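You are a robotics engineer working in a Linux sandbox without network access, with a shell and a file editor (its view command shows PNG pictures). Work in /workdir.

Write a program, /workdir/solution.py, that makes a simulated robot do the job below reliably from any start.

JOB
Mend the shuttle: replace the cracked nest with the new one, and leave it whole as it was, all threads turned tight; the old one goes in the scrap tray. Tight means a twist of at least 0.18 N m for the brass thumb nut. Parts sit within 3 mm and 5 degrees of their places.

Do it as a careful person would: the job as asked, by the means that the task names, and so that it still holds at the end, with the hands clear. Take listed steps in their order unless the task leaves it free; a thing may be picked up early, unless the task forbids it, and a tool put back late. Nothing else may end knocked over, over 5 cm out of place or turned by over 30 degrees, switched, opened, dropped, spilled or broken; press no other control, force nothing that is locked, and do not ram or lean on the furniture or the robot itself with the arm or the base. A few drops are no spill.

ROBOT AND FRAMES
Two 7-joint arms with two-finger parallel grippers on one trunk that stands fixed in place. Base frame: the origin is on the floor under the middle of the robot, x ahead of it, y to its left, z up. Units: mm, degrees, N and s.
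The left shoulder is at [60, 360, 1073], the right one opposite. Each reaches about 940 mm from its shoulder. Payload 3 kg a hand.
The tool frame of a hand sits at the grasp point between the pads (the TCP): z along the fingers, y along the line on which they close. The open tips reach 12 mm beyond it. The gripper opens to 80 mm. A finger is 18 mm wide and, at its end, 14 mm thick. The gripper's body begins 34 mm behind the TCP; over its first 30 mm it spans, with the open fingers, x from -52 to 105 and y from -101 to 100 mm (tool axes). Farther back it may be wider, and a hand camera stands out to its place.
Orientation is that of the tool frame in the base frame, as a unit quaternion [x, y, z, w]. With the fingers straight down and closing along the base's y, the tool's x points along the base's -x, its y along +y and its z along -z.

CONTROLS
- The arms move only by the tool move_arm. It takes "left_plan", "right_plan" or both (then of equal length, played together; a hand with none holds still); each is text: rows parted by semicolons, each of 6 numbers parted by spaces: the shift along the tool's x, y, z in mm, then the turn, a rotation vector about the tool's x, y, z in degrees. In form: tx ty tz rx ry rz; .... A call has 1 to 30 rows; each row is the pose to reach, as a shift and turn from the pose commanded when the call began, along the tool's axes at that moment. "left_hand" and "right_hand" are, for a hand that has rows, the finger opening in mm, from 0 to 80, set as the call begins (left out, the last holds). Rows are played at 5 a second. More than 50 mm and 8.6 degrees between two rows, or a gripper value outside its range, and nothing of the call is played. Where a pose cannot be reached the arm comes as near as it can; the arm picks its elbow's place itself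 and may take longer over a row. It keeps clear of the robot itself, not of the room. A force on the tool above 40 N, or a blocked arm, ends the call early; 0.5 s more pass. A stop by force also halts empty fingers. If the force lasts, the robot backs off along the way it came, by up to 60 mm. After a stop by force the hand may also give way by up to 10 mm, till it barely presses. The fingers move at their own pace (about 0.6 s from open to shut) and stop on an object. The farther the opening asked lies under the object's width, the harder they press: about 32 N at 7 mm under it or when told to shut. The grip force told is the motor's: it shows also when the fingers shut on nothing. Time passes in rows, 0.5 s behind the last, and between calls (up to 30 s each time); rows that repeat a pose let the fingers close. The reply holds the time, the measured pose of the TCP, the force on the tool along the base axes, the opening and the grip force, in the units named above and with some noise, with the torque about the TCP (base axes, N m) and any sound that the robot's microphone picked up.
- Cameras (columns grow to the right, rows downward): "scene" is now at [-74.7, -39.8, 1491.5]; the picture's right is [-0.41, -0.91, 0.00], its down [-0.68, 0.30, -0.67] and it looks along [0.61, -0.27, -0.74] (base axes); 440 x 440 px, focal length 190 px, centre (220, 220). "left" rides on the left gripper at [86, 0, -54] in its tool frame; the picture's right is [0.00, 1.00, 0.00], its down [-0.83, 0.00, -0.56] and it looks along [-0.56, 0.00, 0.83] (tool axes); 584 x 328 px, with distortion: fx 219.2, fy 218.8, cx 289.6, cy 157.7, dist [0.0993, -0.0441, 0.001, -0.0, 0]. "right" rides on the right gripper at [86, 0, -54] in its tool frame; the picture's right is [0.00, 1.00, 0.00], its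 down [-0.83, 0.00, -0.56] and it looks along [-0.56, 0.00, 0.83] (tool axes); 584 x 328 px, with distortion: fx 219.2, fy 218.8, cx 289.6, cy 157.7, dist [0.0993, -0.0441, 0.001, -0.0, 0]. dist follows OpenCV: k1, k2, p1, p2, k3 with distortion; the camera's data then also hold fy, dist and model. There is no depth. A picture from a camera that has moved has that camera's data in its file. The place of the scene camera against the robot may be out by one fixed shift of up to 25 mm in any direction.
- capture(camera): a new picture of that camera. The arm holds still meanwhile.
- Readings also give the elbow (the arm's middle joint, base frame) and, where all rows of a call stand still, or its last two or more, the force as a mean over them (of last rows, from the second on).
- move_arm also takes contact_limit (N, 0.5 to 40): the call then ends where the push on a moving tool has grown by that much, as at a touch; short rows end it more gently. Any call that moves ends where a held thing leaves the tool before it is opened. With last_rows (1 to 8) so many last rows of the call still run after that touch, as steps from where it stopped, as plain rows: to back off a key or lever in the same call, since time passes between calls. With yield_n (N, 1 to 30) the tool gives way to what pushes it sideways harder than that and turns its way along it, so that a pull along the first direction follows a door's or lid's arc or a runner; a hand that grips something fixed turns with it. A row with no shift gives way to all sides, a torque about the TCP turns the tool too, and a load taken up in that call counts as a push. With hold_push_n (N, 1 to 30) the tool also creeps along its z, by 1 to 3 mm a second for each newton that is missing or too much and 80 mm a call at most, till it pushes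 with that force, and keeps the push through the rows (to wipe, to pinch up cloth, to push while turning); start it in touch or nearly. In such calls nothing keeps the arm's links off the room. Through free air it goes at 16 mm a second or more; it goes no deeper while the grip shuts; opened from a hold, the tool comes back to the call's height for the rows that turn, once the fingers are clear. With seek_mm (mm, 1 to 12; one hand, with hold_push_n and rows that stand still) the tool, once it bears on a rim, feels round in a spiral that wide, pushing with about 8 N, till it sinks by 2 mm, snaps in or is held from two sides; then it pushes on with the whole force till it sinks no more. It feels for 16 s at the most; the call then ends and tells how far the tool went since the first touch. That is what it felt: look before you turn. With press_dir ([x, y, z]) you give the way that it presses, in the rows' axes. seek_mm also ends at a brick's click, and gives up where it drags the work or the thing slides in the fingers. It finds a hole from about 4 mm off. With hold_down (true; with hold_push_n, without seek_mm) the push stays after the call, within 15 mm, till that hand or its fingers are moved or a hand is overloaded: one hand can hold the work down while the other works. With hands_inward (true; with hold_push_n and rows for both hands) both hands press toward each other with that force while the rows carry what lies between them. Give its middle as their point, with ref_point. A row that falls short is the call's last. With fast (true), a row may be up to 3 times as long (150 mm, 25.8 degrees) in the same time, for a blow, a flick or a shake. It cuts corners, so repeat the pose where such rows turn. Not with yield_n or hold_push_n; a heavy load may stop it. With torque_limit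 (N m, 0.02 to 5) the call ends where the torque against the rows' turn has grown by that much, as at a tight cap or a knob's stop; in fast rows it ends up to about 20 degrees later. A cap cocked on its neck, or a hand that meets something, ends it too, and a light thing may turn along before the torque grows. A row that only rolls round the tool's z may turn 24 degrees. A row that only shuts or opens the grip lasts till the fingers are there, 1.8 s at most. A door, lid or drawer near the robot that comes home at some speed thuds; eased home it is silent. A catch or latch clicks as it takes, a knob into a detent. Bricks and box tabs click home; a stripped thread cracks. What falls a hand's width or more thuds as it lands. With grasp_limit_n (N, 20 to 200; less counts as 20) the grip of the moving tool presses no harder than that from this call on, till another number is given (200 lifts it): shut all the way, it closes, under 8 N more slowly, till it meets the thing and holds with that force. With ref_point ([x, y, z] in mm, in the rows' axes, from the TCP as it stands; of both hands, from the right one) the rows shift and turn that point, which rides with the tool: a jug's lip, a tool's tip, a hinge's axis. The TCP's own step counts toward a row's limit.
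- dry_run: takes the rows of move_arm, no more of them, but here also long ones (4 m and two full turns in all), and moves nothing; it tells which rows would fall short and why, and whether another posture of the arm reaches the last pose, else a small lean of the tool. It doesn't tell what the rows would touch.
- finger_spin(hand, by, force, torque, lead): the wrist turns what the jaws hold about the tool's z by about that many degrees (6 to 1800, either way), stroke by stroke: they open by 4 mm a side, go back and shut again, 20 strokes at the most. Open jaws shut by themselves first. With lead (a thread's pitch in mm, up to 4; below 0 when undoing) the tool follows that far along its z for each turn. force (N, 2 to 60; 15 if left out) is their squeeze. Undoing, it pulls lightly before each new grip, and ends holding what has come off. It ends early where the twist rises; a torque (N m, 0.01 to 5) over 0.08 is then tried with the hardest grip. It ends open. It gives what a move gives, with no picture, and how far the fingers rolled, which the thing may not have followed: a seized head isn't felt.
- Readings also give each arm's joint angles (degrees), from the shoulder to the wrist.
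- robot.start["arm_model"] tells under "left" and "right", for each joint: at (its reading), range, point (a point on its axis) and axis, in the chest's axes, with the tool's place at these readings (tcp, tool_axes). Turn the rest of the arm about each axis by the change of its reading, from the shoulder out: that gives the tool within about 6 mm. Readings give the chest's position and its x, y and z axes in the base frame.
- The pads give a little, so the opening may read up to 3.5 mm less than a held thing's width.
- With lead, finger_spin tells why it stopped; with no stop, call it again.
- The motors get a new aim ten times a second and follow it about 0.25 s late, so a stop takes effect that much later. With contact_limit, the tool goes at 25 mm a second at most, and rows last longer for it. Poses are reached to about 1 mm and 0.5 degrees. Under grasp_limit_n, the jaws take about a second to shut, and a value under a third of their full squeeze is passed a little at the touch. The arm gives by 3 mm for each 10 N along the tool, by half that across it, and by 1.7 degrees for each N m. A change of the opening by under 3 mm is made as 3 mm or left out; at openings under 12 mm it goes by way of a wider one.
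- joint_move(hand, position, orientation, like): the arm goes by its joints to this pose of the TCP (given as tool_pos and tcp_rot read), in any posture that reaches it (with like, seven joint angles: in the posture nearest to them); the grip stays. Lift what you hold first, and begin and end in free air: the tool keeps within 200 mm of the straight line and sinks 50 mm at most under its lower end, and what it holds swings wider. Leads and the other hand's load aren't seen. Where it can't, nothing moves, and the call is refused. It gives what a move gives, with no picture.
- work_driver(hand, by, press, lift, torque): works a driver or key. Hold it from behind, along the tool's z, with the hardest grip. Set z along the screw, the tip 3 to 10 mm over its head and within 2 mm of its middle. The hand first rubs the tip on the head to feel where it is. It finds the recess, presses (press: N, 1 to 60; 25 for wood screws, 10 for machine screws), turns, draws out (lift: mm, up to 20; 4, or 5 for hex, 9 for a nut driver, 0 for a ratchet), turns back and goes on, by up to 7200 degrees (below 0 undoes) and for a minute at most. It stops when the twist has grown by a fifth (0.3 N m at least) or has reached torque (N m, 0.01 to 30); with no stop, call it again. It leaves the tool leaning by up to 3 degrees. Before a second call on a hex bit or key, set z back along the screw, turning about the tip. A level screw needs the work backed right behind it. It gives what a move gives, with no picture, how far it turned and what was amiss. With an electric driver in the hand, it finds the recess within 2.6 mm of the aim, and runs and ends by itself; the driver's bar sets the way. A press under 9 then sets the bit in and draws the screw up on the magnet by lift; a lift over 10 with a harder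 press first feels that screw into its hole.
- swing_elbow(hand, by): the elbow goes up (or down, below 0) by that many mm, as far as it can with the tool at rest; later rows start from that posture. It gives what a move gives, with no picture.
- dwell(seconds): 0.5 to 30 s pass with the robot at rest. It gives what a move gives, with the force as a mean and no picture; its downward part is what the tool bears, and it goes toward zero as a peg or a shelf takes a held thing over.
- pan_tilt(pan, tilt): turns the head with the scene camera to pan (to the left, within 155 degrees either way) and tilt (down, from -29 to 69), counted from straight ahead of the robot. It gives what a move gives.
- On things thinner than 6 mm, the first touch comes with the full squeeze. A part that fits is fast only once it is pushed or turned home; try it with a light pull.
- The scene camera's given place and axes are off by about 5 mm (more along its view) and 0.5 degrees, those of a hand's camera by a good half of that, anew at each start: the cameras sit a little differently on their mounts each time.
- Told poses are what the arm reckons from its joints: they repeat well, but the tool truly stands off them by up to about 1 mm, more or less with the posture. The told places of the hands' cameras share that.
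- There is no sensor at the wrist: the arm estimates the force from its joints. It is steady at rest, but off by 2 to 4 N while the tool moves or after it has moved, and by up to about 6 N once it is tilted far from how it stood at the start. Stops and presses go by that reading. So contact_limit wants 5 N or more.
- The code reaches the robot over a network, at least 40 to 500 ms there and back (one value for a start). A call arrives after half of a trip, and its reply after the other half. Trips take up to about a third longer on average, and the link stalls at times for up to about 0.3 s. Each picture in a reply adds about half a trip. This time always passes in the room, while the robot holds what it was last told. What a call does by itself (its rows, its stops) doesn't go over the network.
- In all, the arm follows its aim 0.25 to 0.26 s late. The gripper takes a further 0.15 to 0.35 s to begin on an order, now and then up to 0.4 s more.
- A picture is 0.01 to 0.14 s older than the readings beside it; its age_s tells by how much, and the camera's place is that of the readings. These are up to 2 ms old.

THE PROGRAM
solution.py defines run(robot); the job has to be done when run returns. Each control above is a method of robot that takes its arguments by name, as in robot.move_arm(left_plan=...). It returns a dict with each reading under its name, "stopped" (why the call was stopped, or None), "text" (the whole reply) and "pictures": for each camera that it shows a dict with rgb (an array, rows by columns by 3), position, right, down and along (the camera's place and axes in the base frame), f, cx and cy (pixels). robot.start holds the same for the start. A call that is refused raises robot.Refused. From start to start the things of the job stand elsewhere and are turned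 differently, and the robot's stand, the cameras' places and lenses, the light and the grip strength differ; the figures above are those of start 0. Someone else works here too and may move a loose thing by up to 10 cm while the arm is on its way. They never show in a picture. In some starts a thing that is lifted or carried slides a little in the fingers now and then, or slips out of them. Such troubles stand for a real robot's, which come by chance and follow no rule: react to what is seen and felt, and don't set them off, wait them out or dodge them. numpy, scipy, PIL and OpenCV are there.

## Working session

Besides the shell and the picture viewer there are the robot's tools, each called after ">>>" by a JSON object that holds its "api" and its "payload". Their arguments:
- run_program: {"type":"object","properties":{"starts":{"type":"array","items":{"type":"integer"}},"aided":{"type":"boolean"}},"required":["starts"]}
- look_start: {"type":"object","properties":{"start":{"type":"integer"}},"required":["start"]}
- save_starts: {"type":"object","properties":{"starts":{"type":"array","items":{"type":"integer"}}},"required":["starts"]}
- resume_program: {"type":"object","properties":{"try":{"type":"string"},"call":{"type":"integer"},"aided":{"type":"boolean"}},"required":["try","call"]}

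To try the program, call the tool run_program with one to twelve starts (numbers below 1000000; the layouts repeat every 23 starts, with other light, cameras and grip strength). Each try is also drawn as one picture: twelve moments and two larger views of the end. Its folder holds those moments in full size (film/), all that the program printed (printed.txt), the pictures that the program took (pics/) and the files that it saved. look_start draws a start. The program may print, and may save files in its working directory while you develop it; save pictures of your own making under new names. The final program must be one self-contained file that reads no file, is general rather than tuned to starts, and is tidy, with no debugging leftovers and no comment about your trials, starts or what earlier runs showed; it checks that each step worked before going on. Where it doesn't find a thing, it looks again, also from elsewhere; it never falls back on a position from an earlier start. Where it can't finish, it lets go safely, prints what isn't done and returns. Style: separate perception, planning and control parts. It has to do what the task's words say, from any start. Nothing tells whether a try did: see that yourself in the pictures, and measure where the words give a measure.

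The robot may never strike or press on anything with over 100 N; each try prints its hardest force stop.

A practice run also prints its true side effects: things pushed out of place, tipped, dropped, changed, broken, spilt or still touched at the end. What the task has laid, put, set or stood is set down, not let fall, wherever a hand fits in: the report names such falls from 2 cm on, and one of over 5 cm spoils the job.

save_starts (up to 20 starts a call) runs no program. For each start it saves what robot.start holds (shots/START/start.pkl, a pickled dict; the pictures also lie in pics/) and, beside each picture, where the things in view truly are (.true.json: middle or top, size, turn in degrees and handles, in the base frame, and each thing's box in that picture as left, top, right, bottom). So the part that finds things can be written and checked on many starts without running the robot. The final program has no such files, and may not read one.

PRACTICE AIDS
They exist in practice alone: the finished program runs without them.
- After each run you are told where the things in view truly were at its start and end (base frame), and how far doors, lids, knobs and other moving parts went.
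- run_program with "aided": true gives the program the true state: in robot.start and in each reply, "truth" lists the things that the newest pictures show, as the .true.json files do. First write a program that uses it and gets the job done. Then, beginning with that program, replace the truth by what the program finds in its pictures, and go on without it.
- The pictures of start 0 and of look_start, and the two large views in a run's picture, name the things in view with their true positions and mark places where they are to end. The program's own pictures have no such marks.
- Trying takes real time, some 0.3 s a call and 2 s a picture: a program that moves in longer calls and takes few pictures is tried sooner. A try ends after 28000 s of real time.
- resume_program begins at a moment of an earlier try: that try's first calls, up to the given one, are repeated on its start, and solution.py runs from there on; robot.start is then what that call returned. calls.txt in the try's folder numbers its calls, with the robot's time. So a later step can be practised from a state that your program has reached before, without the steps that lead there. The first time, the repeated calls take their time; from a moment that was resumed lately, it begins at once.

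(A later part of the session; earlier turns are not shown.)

```bash
cd /workdir && cat dev/src/40_find.py dev/src/45_room.py dev/src/50_scene.py
```

```text
# =============================================================================
# Perception: finding the shuttle and the loose parts
# =============================================================================

def finger_model(views, error):
    return [(view, view.eye(error), finger.moved(view.tool), [])
            for view in views for finger in fingers_at(view.opening, FINGER_MARKS)]


def seat_camera(views, camera):
    """Find where the camera truly sits on the hand, from the open fingers in its pictures; False if unsure."""
    def error(p):
        return np.r_[p[:3], 0, 0, p[3]]

    best = 0.0
    for guess in sorted(itertools.product(range(-8, 9, 2), range(-8, 9, 2), range(-12, 13, 3)), key=np.linalg.norm):
        fit, share = fit_edges(lambda p: finger_model(views, error(p)), [*guess, 0], [3, 3, 4, 0.3], (5, 3, 2))
        if share > best:
            camera.error, best = error(fit), share
        if share > SURE:
            return True
    return False


def shuttle_model(views, pose, seated, error=None, hiders=()):
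    """The shuttle and the parts seated on it (things in its frame), for fit_edges."""
    parts = [Thing(SHUTTLE, pose)] + [part.moved(pose) for part in seated]
    return [(view, view.eye(error), part, [*view.cover, *hiders, *(other for other in parts if other is not part)])
            for view in views for part in parts]


def slid(pose, change):
    """A pose shifted along the base's axes and turned about its own vertical."""
    return shift(*change[:3]) @ pose @ turn('z', change[3])


def fit_shuttle(views, pose, seated, hiders=(), spread=(1.0, 1.0, 0.7, 0.3), reaches=(3.0, 2.0, 1.5)):
    change, share = fit_edges(lambda p: shuttle_model(views, slid(pose, p), seated, None, hiders),
                              np.zeros(4), spread, reaches)
    return slid(pose, change), share


def fit_shuttle_and_camera(views, pose, seated, camera):
    """Refine the shuttle's pose and the camera's seat together."""
    fit, share = fit_edges(
        lambda p: shuttle_model(views, slid(pose, p[6:]), seated, p[:6]) + finger_model(views, p[:6]),
        np.r_[camera.error, np.zeros(4)], [2, 2, 2, 0.3, 0.3, 0.3, 4, 4, 4, 2], (4.0, 3.0, 2.0, 1.5, 1.5))
    camera.error = fit[:6]
    return slid(pose, fit[6:]), share


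def brass_points(views):
    """Places where brass-coloured patches of two views meet."""
    points = []
    for one, other in itertools.combinations(views, 2):
        a, b = one.eye()[:3, 3], other.eye()[:3, 3]
        for u, v in itertools.product(*(view.rays(blobs(view.colours['brass'], 25, 14)) for view in (one, other))):
            s, t = np.linalg.lstsq(np.c_[u, -v], b - a, rcond=None)[0]
            if 80 < min(s, t) and max(s, t) < 900 and np.linalg.norm(a + s * u - b - t * v) < 7:
                points.append((a + s * u + b + t * v) / 2)
    return points


def find_shuttle(views, seated):
    """The shuttle's pose, from two level brass nuts on an olive nest; None if the views do not show it."""
    def olive(pose):
        top = carry(pose @ NEST_SEAT, list(itertools.product((-20, -8, 8, 20), (-14, 14), [NEST_DROP])))
        return sum(view.look_up(view.colours['olive'], view.project(top)).sum() for view in views)

    guesses = [shift(*(a + b) / 2) @ turn('z', heading(b - a)) @ shift(z=-NUT_SEATS[0][2, 3] - 2)
               for a, b in itertools.combinations(brass_points(views), 2)
               if abs(np.linalg.norm(b - a) - np.ptp(STUDS)) < 8 and abs(a[2] - b[2]) < 10]
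    fits = [fit_shuttle(views, guess @ turn('z', end), seated, (), (5, 5, 8, 4), (5.0, 4.0, 3.0, 2.0, 1.5))
            for guess in sorted(guesses, key=olive, reverse=True)[:3] for end in (0, 180)]
    pose, share = max(fits, key=lambda fit: fit[1], default=(None, 0))
    return pose if share > 0.45 else None


Sighting = collections.namedtuple('Sighting', 'thing grade')
SURE, LIKELY, POSSIBLE = 0.8, 0.66, 0.45


def best_of(sightings):
    return max(sightings, key=lambda sighting: sighting.grade, default=Sighting(None, 0.0))


class Search:
    """Looks for a part in some views, by its colour and its edges, among other things that are known."""

    def __init__(self, kind, views, others, room):
        self.kind, self.views, self.others, self.room = kind, views, others, room
        alike = [other for other in others if kind.shape is NUT and other.shape is NUT]
        self.votes = []
        for view in views:
            blind = ~view.framed | view.outline(view.cover + alike, 1)
            known, mat = view.outline(others, 1), view.colours['mat']
            shine = view.colours['glare'] & ~mat & (kind.colour == 'brass')
            self.votes.append(np.select([blind, view.colours[kind.colour], known, shine, mat],
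                                        [0.0, 1.0, -0.1, 0.1, -1.0], -0.3).astype(np.float32))

    def tally(self, pose):
        """How well the part's colour fills its outline at this pose."""
        patches = [view.patch([Thing(self.kind.shape, pose)]) for view in self.views]
        return sum((votes[window] * mask).sum() for votes, (window, mask) in zip(self.votes, patches))

    def visible(self, thing, view):
        """Pixels in which the view should show the part, and how much of it is in sight."""
        pixels = view.showing(carry(thing.pose, thing.shape.core), self.others)
        return pixels, len(pixels) / len(thing.shape.core)

    def climb(self, pose, axes, steps=(8.0, 4.0, 2.0, 1.0)):
        """Shift and turn the part till its colour fills it best; axes are rows of a shift and a turn."""
        best = self.tally(pose)
        for step in steps:
            for _ in range(8):
                poses = [self.changed(pose, sign * step * axis) for axis in axes for sign in (-1, 1)]
                tallies = [self.tally(other) for other in poses]
                if max(tallies) <= best + 1:
                    break
                pose, best = poses[int(np.argmax(tallies))], max(tallies)
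        return pose

    @staticmethod
    def changed(pose, change):
        return shift(*pose[:3, 3]) @ nudge(change) @ shift(*-pose[:3, 3]) @ pose

    def settle(self, pose, axes, spread):
        """Fit the part's edges from this pose, and grade the result from 0 to 1."""
        def placed(p):
            return Thing(self.kind.shape, self.changed(pose, p @ axes))

        fit, share = fit_edges(lambda p: [(view, view.eye(), placed(p), view.cover + self.others)
                                          for view in self.views], np.zeros(len(axes)), spread)
        thing = placed(fit)
        return Sighting(thing, np.sqrt(share * self.colour_grade(thing)))

    def colour_grade(self, thing):
        """High where the views show the part's colour at its place."""
        own = np.concatenate([view.look_up(votes > 0, self.visible(thing, view)[0])
                              for view, votes in zip(self.views, self.votes)])
        return min(own.mean() / 0.7, 1.0) if len(own) > 0.2 * len(thing.shape.core) else 0.0

    def in_sight(self, thing):
        return max(self.visible(thing, view)[1] for view in self.views)

    def refine(self, pose, free=False):
        """The best sighting near a pose: with the part lying as it does, or free to tilt and rise."""
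        axes = np.diag([1.0, 1, 1, 2, 2, 2])
        fitted, spread = (axes, [3, 3, 3, 4, 4, 4]) if free else (axes[[0, 1, 2, 5]], [3, 3, 0.7, 2])
        starts = [pose]
        climbed = self.climb(pose, axes if free else axes[[0, 1, 5]])
        if distance(climbed, pose) < 6 or self.in_sight(Thing(self.kind.shape, climbed)) > 0.6:
            starts.append(climbed)
        thing, grade = best_of(self.settle(start, fitted, spread) for start in starts)
        return Sighting(thing.moved(shift(z=0 if free else pose[2, 3] - thing.at[2])), grade)

    def faced(self, nest):
        """A nest with its pocket on the face that shows a dark one; the outline does not tell top from bottom."""
        def shades(points):
            return np.concatenate([view.smooth.sum(2)[v, u] for view in self.views
                                   for u, v in [view.showing(points, [nest, *self.others]).round().astype(int).T]])

        for pose, other in itertools.permutations([nest.pose, nest.pose @ turn('x', 180)]):
            inside, outside = shades(carry(pose, IN_POCKET)), shades(carry(pose, ROUND_POCKET))
            if min(len(inside), len(outside)) > 5:
                return Thing(NEST, pose if np.percentile(inside, 25) < 0.6 * np.median(outside) else other)
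        return nest

    def footings(self, pixel, height, free):
        """Where a part may stand whose middle, so high above its foot, shows at the pixel."""
        for level in self.room.bench + FLOORS:
            for x, y, _ in self.views[-1].onto_level(pixel, level + height):
                below, above = np.min([other.gap([[x, y, level - 2], [x, y, level + 2]]) for other in self.others], 0)
                if free or (level == self.room.bench or below < 0) and above > 0:
                    yield shift(x, y, level)

    def anywhere(self, free=False, near=None):
        """The best sighting, standing on something level or (free) on or against anything, maybe near a place."""
        shape, guesses = self.kind.shape, []
        for rest, pixel in itertools.product(self.kind.rests, blobs(self.votes[-1] == 1, 40)):
            places = [place for place in self.footings(pixel, 0.6 * Thing(shape, rest).highest(), free)
                      if self.room.bears(Thing(shape, place @ rest))
                      and (near is None or np.linalg.norm(place[:2, 3] - near[:2]) < 70)]
            poses = [place @ turn('z', yaw) @ rest for place in places for yaw in self.kind.yaws]
            for pose in sorted(poses, key=self.tally)[-self.kind.guesses:]:
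                if self.colour_grade(Thing(shape, pose)) > 0.45:
                    guesses.append(pose)
        return self.best_guess(guesses, free)

    def any_way_round(self, thing):
        """The best sighting of a part that is at about this place, however it is turned."""
        spins = Rotation.create_group('I').as_rotvec(degrees=True)
        return self.best_guess([thing.pose @ nudge([0, 0, 0, *spin]) for spin in spins], free=True)

    def best_guess(self, poses, free):
        sightings = []
        for thing, grade in (self.refine(pose, free) for pose in poses):
            thing = self.faced(thing) if thing.shape is NEST else thing
            if self.in_sight(thing) > 0.6:
                sightings.append(Sighting(thing, grade * (1 if tilt_of(thing.pose) < 20 else 0.96)))
        return best_of(sightings)

    def in_hand(self, pose):
        """The sighting of a held part, which may have slid and turned between the pads."""
        tool = self.views[-1].tool
        x, y, z = tool[:3, :3].T
        axes = np.array([np.r_[x, 0, 0, 0], np.r_[z, 0, 0, 0], np.r_[0, 0, 0, 2 * y],
                         np.r_[y, 0, 0, 0], np.r_[0, 0, 0, 2 * x], np.r_[0, 0, 0, 2 * z]])
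        square = shift(*y * ((tool[:3, 3] - pose[:3, 3]) @ y)) @ squared(pose, y)
        slid = [self.changed(square, np.array(change) @ axes[:3])
                for change in itertools.product(range(-9, 10, 3), range(-3, 13, 3), range(-15, 16, 3))]
        starts = [pose, square, self.climb(square, axes[:3], (4.0, 2.0, 1.0)), *sorted(slid, key=self.tally)[-16:]]
        fits = [self.settle(start, axes, [3, 3, 3, 0.3, 0.3, 0.3]) for start in starts]
        return max(fits, key=lambda fit: self.evidence(fit) * (1.1 if fit is fits[0] else 1))

    def evidence(self, sighting):
        """A good fit of many edges counts for more than a better one of a few."""
        edges = sum(len(view.trace(sighting.thing, view.eye(), view.cover, 1)[0]) for view in self.views)
        return (sighting.grade - POSSIBLE) * edges


# =============================================================================
# Perception: the free room over the bench
# =============================================================================

def mat_mask(view, things):
    """The large patches of bare mat in a view."""
    mat = view.colours['mat'] & ~view.outline(things + view.cover, 1)
    mat = cv2.morphologyEx(mat.astype(np.uint8), cv2.MORPH_OPEN, np.ones((3, 3), np.uint8))
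    _, labels, stats, _ = cv2.connectedComponentsWithStats(mat)
    areas = np.r_[0, stats[1:, cv2.CC_STAT_AREA]]
    return (areas > max(0.03 * areas.max(), 300))[labels]


class Room:
    """A map of what stands on the bench besides the known things.

    Wherever a view shows the mat, nothing is in the way of that ray. What stands
    behind the mat is taken to lean back no less than the instruction card, a wall
    rises at the mat's right edge, and all else that was not seen counts as taken.
    """

    CELL, CARD_SLOPE = 6.0, 2.75

    def __init__(self, views, things, centre):
        self.bench = centre[2]
        self.origin = centre - [330, 480, 0]
        self.grid = self.origin + self.CELL * np.moveaxis(np.indices((115, 160, 56)), 0, -1)
        self.wall = self._find_wall(views, things, centre)
        heights = self._carve(views, things)
        bare = ndimage.binary_closing(heights == 0, iterations=2)
        self.to_bare = ndimage.distance_transform_edt(~bare, self.CELL)
        self.to_bare[[0, -1], :] = self.to_bare[:, [0, -1]] = np.inf
        self.to_clutter = ndimage.distance_transform_edt(bare & (heights == 0), self.CELL)

        x = self.grid[:, :, 0, 0]
        first, last = np.where(bare, x, np.inf).min(0), np.where(bare, x, -np.inf).max(0)
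        heights = np.where(x > last, np.minimum(heights, self.CARD_SLOPE * (x - last)), heights)
        front = np.percentile(first[np.isfinite(first)], 50)
        heights[bare | (x < front + self.CELL) | (self.wall_gap(self.grid[:, :, 0]) < MAT_RIM + 2 * self.CELL)] = 0
        self.heights = heights
        taken = self.grid[..., 2] - self.bench + self.CELL <= heights[..., None]
        self.gaps = (ndimage.distance_transform_edt(~taken, self.CELL) - self.CELL).astype(np.float32)

    def _find_wall(self, views, things, centre):
        """The wall's plane, from the longest edge of the mat's outline that faces right."""
        rim = np.vstack([view.onto_level(np.argwhere(mat_mask(view, things))[:, ::-1], self.bench) for view in views])
        rim = rim[np.abs(rim - centre).max(1) < 480, :2]
        hull = ConvexHull(rim)
        lengths = np.linalg.norm(np.diff(rim[hull.simplices], axis=1)[:, 0], axis=1)
        edge = hull.equations[np.argmax(lengths * (hull.equations[:, 1] < -0.8))]
        return np.r_[-edge[:2], 0, MAT_RIM - edge[2]]

    def _carve(self, views, things):
        """For each cell, the height from which the views show it to be free."""
        points = self.grid.reshape(-1, 3)
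        free, hidden, foreign = np.zeros((3, len(points)), bool)
        for view in views:
            pixels = view.project(points)
            mat = mat_mask(view, things)
            known = view.outline(things, 3) | view.outline(things, 14) & view.colours['blue']
            free |= view.look_up(mat, pixels)
            hidden |= view.look_up(known, pixels)
            foreign |= view.look_up(view.framed & ~mat & ~known & ~view.outline(view.cover, 4), pixels)
        free = (free | hidden & ~foreign).reshape(self.grid.shape[:3])
        return np.where(free.any(2), self.CELL * free.argmax(2), np.inf)

    def _read(self, table, points):
        cells = np.round((points - self.origin)[..., :table.ndim] / self.CELL).astype(int)
        return table[tuple(np.moveaxis(cells.clip(0, np.array(table.shape) - 1), -1, 0))]

    def wall_gap(self, points):
        return points @ self.wall[:3] + self.wall[3]

    def gap(self, points):
        """Distance of the points from the wall and from what stands on the bench."""
        return np.minimum(self._read(self.gaps, points), self.wall_gap(points))

    def bears(self, thing):
        """Whether a thing is over the mat, unlike a print on the card or the floor beyond the bench."""
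        return np.median(self._read(self.to_bare, carry(thing.pose, thing.shape.corners))) < 20

    def bare_radius(self, points):
        """How far the mat is bare round the points, known things aside."""
        return self._read(self.to_clutter, points)


# =============================================================================
# Perception: keeping track of the parts
# =============================================================================

class Parts(dict):
    """The parts whose places are known, by name."""

    def __missing__(self, name):
        raise Trouble(f'the {name} is not where it was')


class Scene:
    """Where the shuttle and the parts are, kept up to date from the pictures."""

    def __init__(self):
        self.camera = Camera()
        self.shuttle = self.room = None
        self.parts = Parts()
        self.missing = {}               # the other parts, each with the place at which to begin looking
        self.mounted = set()            # the parts that sit on the studs
        self.held = self.hold = None    # the part in the hand, and its pose in the tool's frame

    def things(self, *without):
        return [self.shuttle] + [thing for name, thing in self.parts.items() if name not in without]

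    def seat(self, name):
        return self.shuttle.pose @ SEATS[name]

    def search(self, name, views):
        return Search(KINDS[name], views, self.things(name), self.room)

    def set_up(self, views, shuttle):
        """Make a first map from some views and the shuttle's rough pose."""
        pose, _ = fit_shuttle_and_camera(views, shuttle, AS_FOUND.values(), self.camera)
        self.shuttle = Thing(SHUTTLE, pose)
        self.parts = Parts({name: thing.moved(pose) for name, thing in AS_FOUND.items()})
        self.mounted = set(self.parts)
        self.missing = {name: self.shuttle.at for name in KINDS if name not in self.parts}
        self.map_room(views)
        for view in views:
            self.follow_loose(view)

    def map_room(self, views):
        self.room = Room(views, self.things(), self.shuttle.at)

    def observe(self, view):
        """Take in a new picture."""
        if self.held:
            thing, grade = self.search(self.held, [view]).in_hand(view.tool @ self.hold)
            if grade > LIKELY:
                self.hold = inverse(view.tool) @ thing.pose
            view.cover.append(Thing(thing.shape, view.tool @ self.hold))
        self.follow_shuttle(view)
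        self.follow_loose(view)

    def follow_shuttle(self, view):
        """From close by, fit the shuttle anew; this also takes out the arm's own error there."""
        if apart(view.tool, self.shuttle.pose) > 60 or distance(view.tool, self.shuttle.pose) > 140:
            return
        back = inverse(self.shuttle.pose)
        pose, share = fit_shuttle([view], self.shuttle.pose, [self.parts[name].moved(back) for name in self.mounted],
                                  [thing for name, thing in self.parts.items() if name not in self.mounted])
        if share > POSSIBLE:
            self.shuttle = Thing(SHUTTLE, pose)
            self.parts.update({name: self.parts[name].moved(pose @ back) for name in self.mounted})

    def follow_loose(self, view):
        """Check each loose part where it is thought to be, and look for the missing ones."""
        for name in KINDS:
            if name in self.mounted or name == self.held:
                continue
            search, known = self.search(name, [view]), self.parts.get(name)
            in_sight = search.visible(known, view)[1] if known else 0.0
            if known and (in_sight < 0.35 or distance(known.pose, view.eye()) > 450):
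                continue
            telling = known and (in_sight > 0.6 or name == 'tray') and apart(known.pose, view.eye()) < 200
            sighting = search.refine(known.pose) if known else best_of([])
            if sighting.grade < SURE:
                other = search.anywhere()
                overturned = known and other.grade > sighting.grade + 0.1 and apart(other.thing.pose, known.pose) < 20
                if other.grade >= SURE and (overturned or tilt_of(other.thing.pose) < 5):
                    sighting = other
            if sighting.grade > LIKELY:
                self.found(name, sighting.thing)
            elif telling and sighting.grade < POSSIBLE:
                self.lose(name, known.at)

    def gauge(self, name, view):
        """How far a mounted part is above its seat; None if the view does not show it on the studs."""
        search, seat = self.search(name, [view]), self.seat(name)
        thing, grade = best_of(search.settle(above(seat, z), np.eye(6)[:3], [0.3, 0.3, 3]) for z in (0, 3, 6))
        if grade < POSSIBLE:
            return None
        height = thing.at[2] - seat[2, 3]
        self.parts[name] = Thing(thing.shape, above(seat, height if height > 1.5 else 0))
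        return height

    def screw(self, name, degrees):
        """A nut on its stud was turned clockwise; gives the height at which that leaves it."""
        seat = self.seat(name)
        height = np.clip(self.parts[name].at[2] - seat[2, 3] - PITCH * degrees / 360, 0, THREAD + 1)
        self.parts[name] = Thing(NUT, above(seat, height))
        return self.parts[name].at[2]

    def identify(self, name, views, place):
        """Find out from views of several sides how a part lies near a place; False if it is not there."""
        search = self.search(name, views)
        lying = search.anywhere(near=place)
        if lying.grade < SURE:
            leaning = search.anywhere(free=True, near=place)
            if name in NUTS and POSSIBLE < leaning.grade < SURE:
                leaning = search.any_way_round(leaning.thing)
            lying = leaning if leaning.grade > lying.grade + 0.03 else lying
        if lying.grade > LIKELY:
            self.found(name, lying.thing)
        return lying.grade > LIKELY

    def found(self, name, thing):
        self.parts[name] = thing
        self.missing.pop(name, None)

    def lose(self, name, place):
        self.parts.pop(name, None)
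        self.mounted.discard(name)
        self.missing[name] = np.r_[place[:2], self.room.bench]
        if name == self.held:
            self.held = None

    def take(self, name, hold):
        del self.parts[name]
        self.mounted.discard(name)
        self.held, self.hold = name, hold

    def put(self, pose, mounted=False):
        """The held part is let go at this pose."""
        name, self.held = self.held, None
        self.parts[name] = Thing(KINDS[name].shape, pose).settled()
        if mounted:
            self.mounted.add(name)

    def in_tray(self, name):
        if name not in self.parts or 'tray' not in self.parts:
            return False
        part = self.parts[name].moved(inverse(self.parts['tray'].pose))
        corners = carry(part.pose, part.shape.corners)
        return bool((np.abs(corners[:, :2]) < TRAY_INSIDE + 4).all()) and part.highest() < TRAY_FLOOR + NEST_WIDTH + 3

    def in_the_way(self, nut):
        """Whether a loose nut lies on something else or close to a nest."""
        part = self.parts[nut]
        nests = [thing for thing in self.parts.values() if thing.shape is NEST]
        return part.lowest() > self.room.bench + 3 or any(nest.gap(part.at) < 30 for nest in nests)
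```

```bash
cd /workdir && cat dev/src/60_plan.py
```

```text
# =============================================================================
# Planning: the arm's postures
# =============================================================================

class Chain:
    """The joints of an arm. The third one swings the elbow, and names the posture."""

    ELBOW, WRIST = 3, 4

    def __init__(self, start, side):
        model, chest = start['arm_model'][side], frame(start['chest position'], start['chest axes'])
        self.readings, self.ranges = np.array(model['at'], float), np.array(model['range'], float)
        self.points = carry(chest, model['point'])
        self.axes = np.array([chest[:3, :3] @ axis / np.linalg.norm(axis) for axis in model['axis']])
        self.tool = chest @ frame(model['tcp'], model['tool_axes'])
        self.shoulder = self.points[1]

    def forward(self, joints):
        """The tool's pose, and a point and the axis of each joint."""
        pose, points, axes = np.eye(4), [], []
        for point, axis, angle in zip(self.points, self.axes, joints - self.readings):
            points.append(carry(pose, point))
            axes.append(pose[:3, :3] @ axis)
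            pose = pose @ nudge([*point, *axis * angle]) @ shift(*-point)
        return pose @ self.tool, np.array(points), np.array(axes)

    def solve(self, joints, goal, swing=None):
        """The joints that reach a pose with the least change, or with the given swing; None if out of reach."""
        joints = np.array(joints, float)
        if swing is not None:
            joints[2] = swing
        for _ in range(20):
            tool, points, axes = self.forward(joints)
            miss = np.r_[(goal - tool)[:3, 3] / 300, cv2.Rodrigues(goal[:3, :3] @ tool[:3, :3].T)[0][:, 0]]
            if np.linalg.norm(miss) < 1e-4:
                return joints
            slopes = np.vstack([np.cross(axes, tool[:3, 3] - points).T / 300, axes.T])
            slopes[:, 2] *= swing is None
            step = slopes.T @ np.linalg.solve(slopes @ slopes.T + 1e-4 * np.eye(6), miss)
            joints += np.degrees(step) * min(1.0, 0.4 / np.abs(step).max())
        return None

    def usual(self, goal):
        """Joints with the elbow up from which to solve for a pose."""
        bearing = heading(goal[:3, 3] - self.shoulder)
        return np.array([bearing, 45, 0, 90, 0, 45, bearing - tool_angles(goal)[0]])

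    def elbow_room(self, joints, room):
        """By how many mm the elbow and the wrist keep their distance from the room."""
        return (room.gap(self.forward(joints)[1][[self.ELBOW, self.WRIST]]) - (150, 85)).min()

    def spare(self, joints, room):
        """By about how many mm a posture keeps its distance from the room and from the joints' ends."""
        if joints is None:
            return -np.inf
        lows, highs = self.ranges.T
        ends = np.r_[joints - lows - 6, highs - 6 - joints, joints[3] - 41, 60 - abs(joints[2])]
        return min(self.elbow_room(joints, room), 5 * ends.min())

    def reaches(self, goal, room, give=0.0):
        swing = 0.17 * tool_angles(goal)[0] - 20
        joints = self.solve(self.usual(goal), goal, swing)
        return joints is not None and any(self.spare(self.solve(joints, goal, swing + more), room) > -give
                                          for more in (0, -15, 15, -30))

    def stretches_to(self, goal):
        """Whether the arm gets to a pose at all before its elbow is straight."""
        joints = self.solve(self.usual(goal), goal, 0.0)
        return joints is not None and joints[3] > 36

    def posture_for(self, joints, start, path, room):
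        """A better posture in which to begin a path; None if the present one will do."""
        def least_spare(posture):
            least = 0.0
            for pose in path:
                posture = None if posture is None else self.solve(posture, pose)
                least = min(least, self.spare(posture, room))
            return least

        best, best_spare = None, least_spare(joints) + 3
        for change in (-12, 12, -24, 24, -36, 36):
            if best_spare >= 0:
                break
            other = self.solve(joints, start, joints[2] + change)
            if self.spare(other, room) >= min(0.0, self.spare(joints, room)) and least_spare(other) > best_spare:
                best, best_spare = other, least_spare(other)
        return best

    def clear_part(self, joints, path, room):
        """As much of a path as can be gone from a posture before the arm comes too close to the room."""
        least = min(-12.0, self.elbow_room(joints, room) - 1)
        for count, pose in enumerate(path):
            reached = self.solve(joints, pose)
            joints = joints if reached is None else reached
            if self.elbow_room(joints, room) < least:
                return path[:count]
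        return path


# =============================================================================
# Planning: grasps, places and routes
# =============================================================================

Grip = collections.namedtuple('Grip', 'pose closing width rises')
Grasp = collections.namedtuple('Grasp', 'tool hold opening width margin')

PLAY = 12.0             # how much wider than a part the fingers open to let it go
RISE = 3.0              # how far above a part's middle the TCP holds it
STROKE = (-100, 120)    # the widest turn of the hand on a nut


class Planner:
    """Chooses tool poses that the arm reaches and at which the hand is clear.

    Goals are functions that list, for a part's shape and its pose in the hand,
    the tool poses at which it could be let go, the best first.
    """

    MARGINS = (12.0, 5.0)
    FINGER_MARGIN = 2.2

    def __init__(self, chain, scene):
        self.chain, self.scene = chain, scene
        self.failed = []    # tool poses at which a grasp did not work

    @property
    def give(self):
        """Limits give a little once a part is in the hand, since it never sits there quite as planned."""
        return 2.0 if self.scene.held else 0.0

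    @staticmethod
    @functools.lru_cache
    def finger_points(opening):
        return np.vstack([carry(finger.pose, FINGER.surface) for finger in fingers_at(opening)])

    def gap(self, points, without=None):
        """The least distance of the points from the bench and the things on it."""
        bench = self.scene.room.bench
        low = points[points[:, 2] < bench + 125]
        return min(points[:, 2].min() - bench,
                   *(thing.gap(low).min(initial=np.inf) for thing in self.scene.things(without)))

    def clear(self, tool, opening, margin, without=None):
        for body, least in ((PALM.corners, margin), (self.finger_points(opening), self.FINGER_MARGIN),
                            (PALM.surface, margin)):
            points = carry(tool, body)
            if self.scene.room.gap(points).min() + self.give < margin or self.gap(points, without) + self.give < least:
                return False
        return True

    def handy(self, tool):
        yaw, lean, roll = tool_angles(tool)
        return max(-126 - yaw, yaw - 216, -50 - lean, lean - 55, abs(roll) - 30) <= 1.5 * self.give

    def fits(self, tool, opening, margin, without=None):
        return (self.handy(tool) and self.clear(tool, opening, margin, without)
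                and self.chain.reaches(tool, self.scene.room, 4 * self.give))

    # ----- grasps

    @staticmethod
    def grips(thing):
        """The ways to close on a part, for each of the poses in which it looks alike."""
        if thing.shape is NUT:
            axis = thing.pose[:3, 2]
            across = np.cross(axis, [1, 0, 0] if abs(axis[2]) > 0.95 else [0, 0, 1])
            across /= np.linalg.norm(across)
            first = frame(thing.at, [np.cross(across, axis), across, axis])
            poses = [first @ turn('z', spin) for spin in range(0, 360, 15)]
            return [Grip(pose, pose[:3, 1], NUT_WIDTH, (RISE, 4.5, 6, 9, 11.5)) for pose in poses]
        poses, rises = [thing.pose, thing.pose @ turn('z', 180)], (RISE, 6, 9, 12, 15, 19, 23)
        grips = ([Grip(pose, pose[:3, 1], NEST_WIDTH, rises) for pose in poses]
                 + [Grip(thing.pose, side * thing.pose[:3, 2], 2 * NEST_DROP, rises) for side in (1, -1)])
        if np.abs(thing.pose[2, 1:3]).min() > 0.15:    # it leans, and may be taken by two edges
            level = turn('z', heading(thing.pose[:, 0]))[:3, 1]
            grips += [Grip(thing.pose, side * level, thing.extent(level), (RISE, 5.5, 8)) for side in (1, -1)]
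        return grips

    def grasps(self, thing, yaw_now):
        """All grasps of a part, the plainest first. A twisted one turns the part as the fingers shut."""
        long = thing.shape is NEST
        choices = []
        offsets = (0, -12, 12, -24, 24, -36, 36, -45, 45) if long else [0]
        places = [(grip, carry(grip.pose, [offset, 0, 0]) + [0, 0, rise], abs(offset) / 8 + rise / 2)
                  for grip in self.grips(thing) if abs(grip.closing[2]) < 0.45
                  for rise in grip.rises for offset in offsets]
        for ((pose, closing, width, _), at, cost), lean, twist, cramped in itertools.product(
                [place for place in places if not long or thing.gap(place[1]) < 3.5],
                (0, 10, -10, 20, -20, -30, 30, 40, -40, 48, -48),
                (0, 14, -14, 28, -28, 42, -42) if long else [0],
                (False, True)):
            yaw = wrist_yaw(heading(closing) - 90 + twist)
            cost += (abs(lean) / 8 + abs(twist) / 3 + 3 * cramped + 20 * abs(closing[2])
                     + abs(yaw - yaw_now) / 150 + max(0, abs(yaw - 10) - 100) / 15)
            choices.append((cost, pose, closing, width, at, lean, twist, cramped))
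        for _, pose, closing, width, at, lean, twist, cramped in sorted(choices, key=lambda choice: choice[0]):
            square = tool_pose(at, heading(closing) - 90, 0, -np.degrees(np.arcsin(closing[2]))) @ turn('y', lean)
            across = width / np.cos(np.radians(twist)) + 18 * np.tan(np.radians(abs(twist)))
            yield Grasp(spun(square, twist, at), inverse(square) @ pose,
                        min(round(across + (10 if cramped else 17)), OPEN), width, self.MARGINS[cramped])

    def grasp(self, name, goals, yaw_now):
        """The plainest grasp of a part from which it can be brought to a goal; None if there is none."""
        for grasp in self.grasps(self.scene.parts[name], yaw_now):
            if (any(distance(grasp.tool, tool) < 5 and angle_between(grasp.tool, tool) < 8 for tool in self.failed)
                    or not any(map(self.handy, goals(KINDS[name].shape, grasp.hold)))
                    or not self.fits(grasp.tool, grasp.opening, grasp.margin)):
                continue
            if self.can_shut(name, grasp) and self.release(name, grasp.hold, grasp.width, goals) is not None:
                return grasp
        return None

    def can_shut(self, name, grasp):
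        """Whether the fingers would catch nothing but the part, and a twisted nest would have room to turn."""
        thing, turned = self.scene.parts[name], grasp.tool @ grasp.hold
        if any(self.gap(carry(grasp.tool, self.finger_points(opening)), name) < 0
               for opening in range(round(grasp.width), round(grasp.opening), 4)):
            return False
        body = carry(turned, thing.shape.surface)
        return (thing.shape is NUT or abs(turned[:3, 0] @ thing.pose[:3, 0]) > 0.99
                or self.scene.room.gap(body + [0, 0, 30]).min() >= 0 and self.gap(body, name) >= -2)

    def release(self, name, hold, width, goals):
        """The best tool pose at which to let go a part that is held so; None if there is none.

        The hand feels its way down to it, so the fingertips may touch a little before the part does.
        """
        return next((tool for margin in self.MARGINS for tool in goals(KINDS[name].shape, hold)
                     if self.fits(above(tool, 4), round(width + PLAY), margin, name)), None)

    def lanes(self, name):
        """Directions and lengths by which a part could be pushed to have more room round it, the best first."""
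        thing, lanes = self.scene.parts[name], []
        body, foot = carry(thing.pose, thing.shape.surface), np.r_[thing.at[:2], self.scene.room.bench]

        def roominess(point):
            """For the fingers low down and for the palm higher up, less what is too far out for the arm."""
            too_far = max(0.0, np.linalg.norm((point - self.chain.shoulder)[:2]) - 800)
            return np.minimum(self.spare_round(name, point + [[0, 0, 0], [0, 0, 32]]), (25, 70)).sum() - 2 * too_far

        for angle in heading(thing.pose[:, 0]) + np.arange(0, 360, 15 if name in NUTS else 90):
            way = turn('z', angle)[:3, 0]
            for length in range(10, 131, 10):
                if self.gap(body + way * length, name) < -3 or self.scene.room.gap(body + way * length).min() < 0:
                    break
                gain = roominess(foot + way * length) - roominess(foot)
                if gain > 15:
                    lanes.append((length / 5 - gain, angle, length))
        return [lane[1:] for lane in sorted(lanes)]

    def push(self, name):
        """The first and the last pose of a push with shut fingers along a lane; None if there is none."""
        thing = self.scene.parts[name]
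        body = carry(thing.pose, thing.shape.surface)

        @functools.cache
        def starts(angle, margin):
            ahead = body @ turn('z', angle)[:3, 0]
            rear = body[ahead < ahead.min() + 4].mean(0)
            yaws = sorted((wrist_yaw(angle + quarter) for quarter in (0, 90, 180, 270)), key=abs)
            heights = np.arange(thing.highest() + 9, rear[2], -4)[::-1]
            behind = [rear + carry(turn('z', angle), [-back, aside, 0])
                      for aside in ((0,) if name in NUTS else (0, -4, 4)) for back in (14, 19, 24)]
            tools = (tool_pose([x, y, z], yaw, lean)
                     for lean, z, (x, y, _), yaw in itertools.product((0, -20, 20, -35, 35), heights, behind, yaws))
            return [tool for tool in tools if self.fits(tool, 0, margin)]

        for margin, (angle, length) in itertools.product((self.MARGINS[-1], self.FINGER_MARGIN), self.lanes(name)):
            for start in starts(angle, margin):
                end = shift(*turn('z', angle)[:3, 0] * (length + 5)) @ start
                if (self.fits(end, 0, margin, name)
                        and all(self.clear(tool, 0, margin, name) for tool in glide(start, end, 8))):
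                    return start, end
        return None

    # ----- goals

    @staticmethod
    def askew(shape, hold):
        """Whether a nest is held by two edges and not by two faces."""
        return shape is NEST and np.abs(hold[1, :3]).max() < 0.99

    def spare_round(self, name, points):
        """How much bare mat would be left round a part at each of these points."""
        gaps = [thing.gap(points + [0, 0, 6]) for thing in self.scene.things(name)]
        radius = np.linalg.norm(KINDS[name].shape.corners[:, :2], axis=1).max()
        return np.min([self.scene.room.bare_radius(points), *gaps], axis=0) - radius

    def spots(self, name, near):
        """A few bare places on the mat for a part, each with room for the hand."""
        room = self.scene.room
        points = room.grid[::3, ::3, 0].reshape(-1, 3)
        spare = self.spare_round(name, points)
        shortfalls = [50 - spare, 140 - room.wall_gap(points), 140 - room.gap(points + [0, 0, 60]),
                      np.linalg.norm((points - self.chain.shoulder)[:, :2], axis=1) - 720]
        cost = np.linalg.norm(points - near, axis=1) + 6 * np.maximum(0, shortfalls).sum(0)
        chosen = []
        for point in points[np.argsort(cost)][spare[np.argsort(cost)] > 8]:
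            if len(chosen) < 5 and all(np.linalg.norm(point - other) > 40 for other in chosen):
                chosen.append(point)
        return chosen

    def on_bench(self, name, near, upright=True):
        """Goals on the bare mat: upright, or else tipped with the top toward the robot, to be righted from there."""
        slack = (0, 6, -6, 12, -12, 20, -20) if name in NUTS else (0, 4, -4, 8, -8)
        tips = slack if upright else [side * 90 + more for more in slack for side in (1, -1)]
        spots, yaw_now = self.spots(name, near[:3, 3]), tool_angles(near)[0]

        def awkwardness(tool, hold):
            return abs(tool_angles(tool)[0] - yaw_now) if upright else (tool @ hold)[0, 2]

        def goals(shape, hold):
            for tip in () if self.askew(shape, hold) else tips:
                tool = above(turn('y', tip) @ inverse(hold), -Thing(shape, turn('y', tip)).lowest())
                tool = turn('z', -tool_angles(tool)[0]) @ tool
                if self.handy(tool) and carry(tool, PALM.corners)[:, 2].min() > 0:
                    tools = sorted((turn('z', yaw) @ tool for yaw in [yaw_now, *range(-90, 181, 30)]),
                                   key=lambda turned: awkwardness(turned, hold))
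                    yield from (shift(*spot) @ turned for spot in spots if self.spare_round(name, spot[None])[0] > 5
                                for turned in tools[:None if upright else 5])
        return goals

    def anyhow(self, name, near):
        """Goals on the bare mat for a part however it is held; it tips onto a side when it is let go."""
        spots, yaw_now = self.spots(name, near[:3, 3]), tool_angles(near)[0]

        def goals(shape, hold):
            for lean, spot, yaw in itertools.product((0, 20, -20, 40), spots, (yaw_now, 0, 60, -60)):
                tool = tool_pose(spot, yaw, lean)
                yield above(tool, spot[2] - Thing(shape, tool @ hold).lowest())
        return goals

    def in_tray(self, shape, hold):
        """Goals for a nest flat on the tray's floor."""
        tray = self.scene.parts['tray'].pose @ shift(z=TRAY_FLOOR)
        for rest in OLD_KIND.rests[:4]:
            if (rest @ inverse(hold))[2, 2] < -0.6 and not self.askew(shape, hold):
                tools = [tray @ shift(x) @ turn('z', end + skew) @ rest @ inverse(hold)
                         for x, skew in ((0, 0), (-13, 0), (13, 0), (0, 15), (0, -15)) for end in (0, 180)]
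                yield from sorted(tools, key=lambda tool: abs(tool_angles(tool)[0] - 10) > 95)

    def on_studs(self, shape, hold):
        """Goals for a nest on the shuttle; it has to be held squarely and near its middle to be pushed home."""
        if abs(hold[0, 3]) < 16 + self.give and hold[2, 2] < 0.01 * self.give - 0.92 and abs(hold[1, 0]) < 0.025:
            tools = [self.scene.seat('new nest') @ turn('z', end) @ inverse(hold) for end in (0, 180)]
            yield from sorted(tools, key=lambda tool: abs(tool_angles(tool)[0] - 10))

    def on_thread(self, name):
        """Goals for a nut, held straight, at the beginning of its stud's thread and of a stroke."""
        yaw = self.stroke(name)[1]

        def goals(shape, hold):
            if abs(hold[0, 3]) < 3.5 and -1 < hold[2, 3] < 8 and hold[2, 2] < -0.99:
                place = self.scene.seat(name)[:3, 3] + [0, 0, THREAD]
                yield shift(*place) @ turn('z', yaw - tool_angles(inverse(hold))[0]) @ inverse(hold)
        return goals

    def stroke(self, name):
        """The widest range of yaw in which the hand can turn a nut."""
        place = self.scene.seat(name)[:3, 3] + [0, 0, RISE + 1]
        runs = itertools.groupby(range(STROKE[0], STROKE[1] + 1, 10), lambda yaw: self.clear(
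            tool_pose(place, yaw), NUT_WIDTH + PLAY, self.MARGINS[-1], name))
        yaws = max((list(run) for clear, run in runs if clear), key=len, default=[0])
        if yaws[-1] - yaws[0] < 40:
            raise Trouble(f'there is no room to turn the {name}')
        return yaws[0], yaws[-1]

    def viewpoints(self, place, height):
        """Tool poses at a height over the bench from which the camera looks at a place, each from another side."""
        for yaws in ((0, 15, -15), (55, 40, 70), (-55, -40, -70), (105, 120, 90), (-100, -90), (165, 150, 180)):
            for lean, yaw in itertools.product((0, -15, 15, 30), yaws):
                tool = tool_pose((0, 0, self.scene.room.bench + height), yaw, lean)
                eye = tool @ CAMERA_SEAT
                aim = eye[:3, 3] + eye[:3, 2] * (place[2] - eye[2, 3]) / eye[2, 2]
                tool = shift(*place - aim) @ tool
                if self.fits(tool, OPEN, self.MARGINS[0]):
                    yield tool
                    break

    # ----- routes

    def route(self, start, goal, opening):
        """The corners of a clear way between two tool poses: up, across and down; None if there is none."""
        scene, room = self.scene, self.scene.room
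        body = [PALM.surface, self.finger_points(round(opening))]
        if scene.held:
            body.append(carry(scene.hold, KINDS[scene.held].shape.surface))
        body = np.vstack(body)

        def raised(tool, level):
            return above(tool, max(0.0, room.bench + level - carry(tool, body)[:, 2].min()))

        def drawn_in(tool, from_wall, reach):
            """The tool at least so far from the wall, and at most so far out from the shoulder."""
            tool = shift(*room.wall[:3] * max(0.0, from_wall - room.wall_gap(tool[:3, 3]))) @ tool
            out = (tool[:3, 3] - self.chain.shoulder)[:2]
            return shift(*out * min(0.0, reach / np.linalg.norm(out) - 1)) @ tool

        def clear(tool):
            points = carry(tool, body)
            return room.gap(points).min() >= room_margin and self.gap(points) >= leeway

        def ways(level, limits):
            """Turning on the way, or only at its end, or only at its beginning."""
            first, last = raised(start, level), raised(goal, level)
            a, b = drawn_in(first, *limits), drawn_in(last, *limits)
            across = shift(*(b - a)[:3, 3])
            for middle in ([], [raised(across @ a, level)], [raised(inverse(across) @ b, level)]):
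                yield [first, a, *middle, b, last]

        leeway = 22 if scene.held and scene.held not in NUTS else 5    # a nest may tip in the fingers
        room_margin = min(11.0, *(room.wall_gap(carry(tool, body)).min() for tool in (start, goal))) - 1
        choices = [(level + detour, level, limits) for level in range(72 if scene.missing else 48, 260, 12)
                   for detour, limits in ((0, (0, np.inf)), (30, (150, np.inf)), (120, (150, 600)), (200, (300, 600)))]
        for _, level, limits in sorted(choices):
            for corners in ways(level, limits):
                legs = [leg for leg in itertools.pairwise(corners) if not np.allclose(*leg)]
                if (all(clear(tool) for leg in legs for tool in glide(*leg, 10, 5))
                        and all(self.chain.stretches_to(tool) for leg in legs for tool in glide(*leg, 45, 12))):
                    return corners + [goal]
        return None
```

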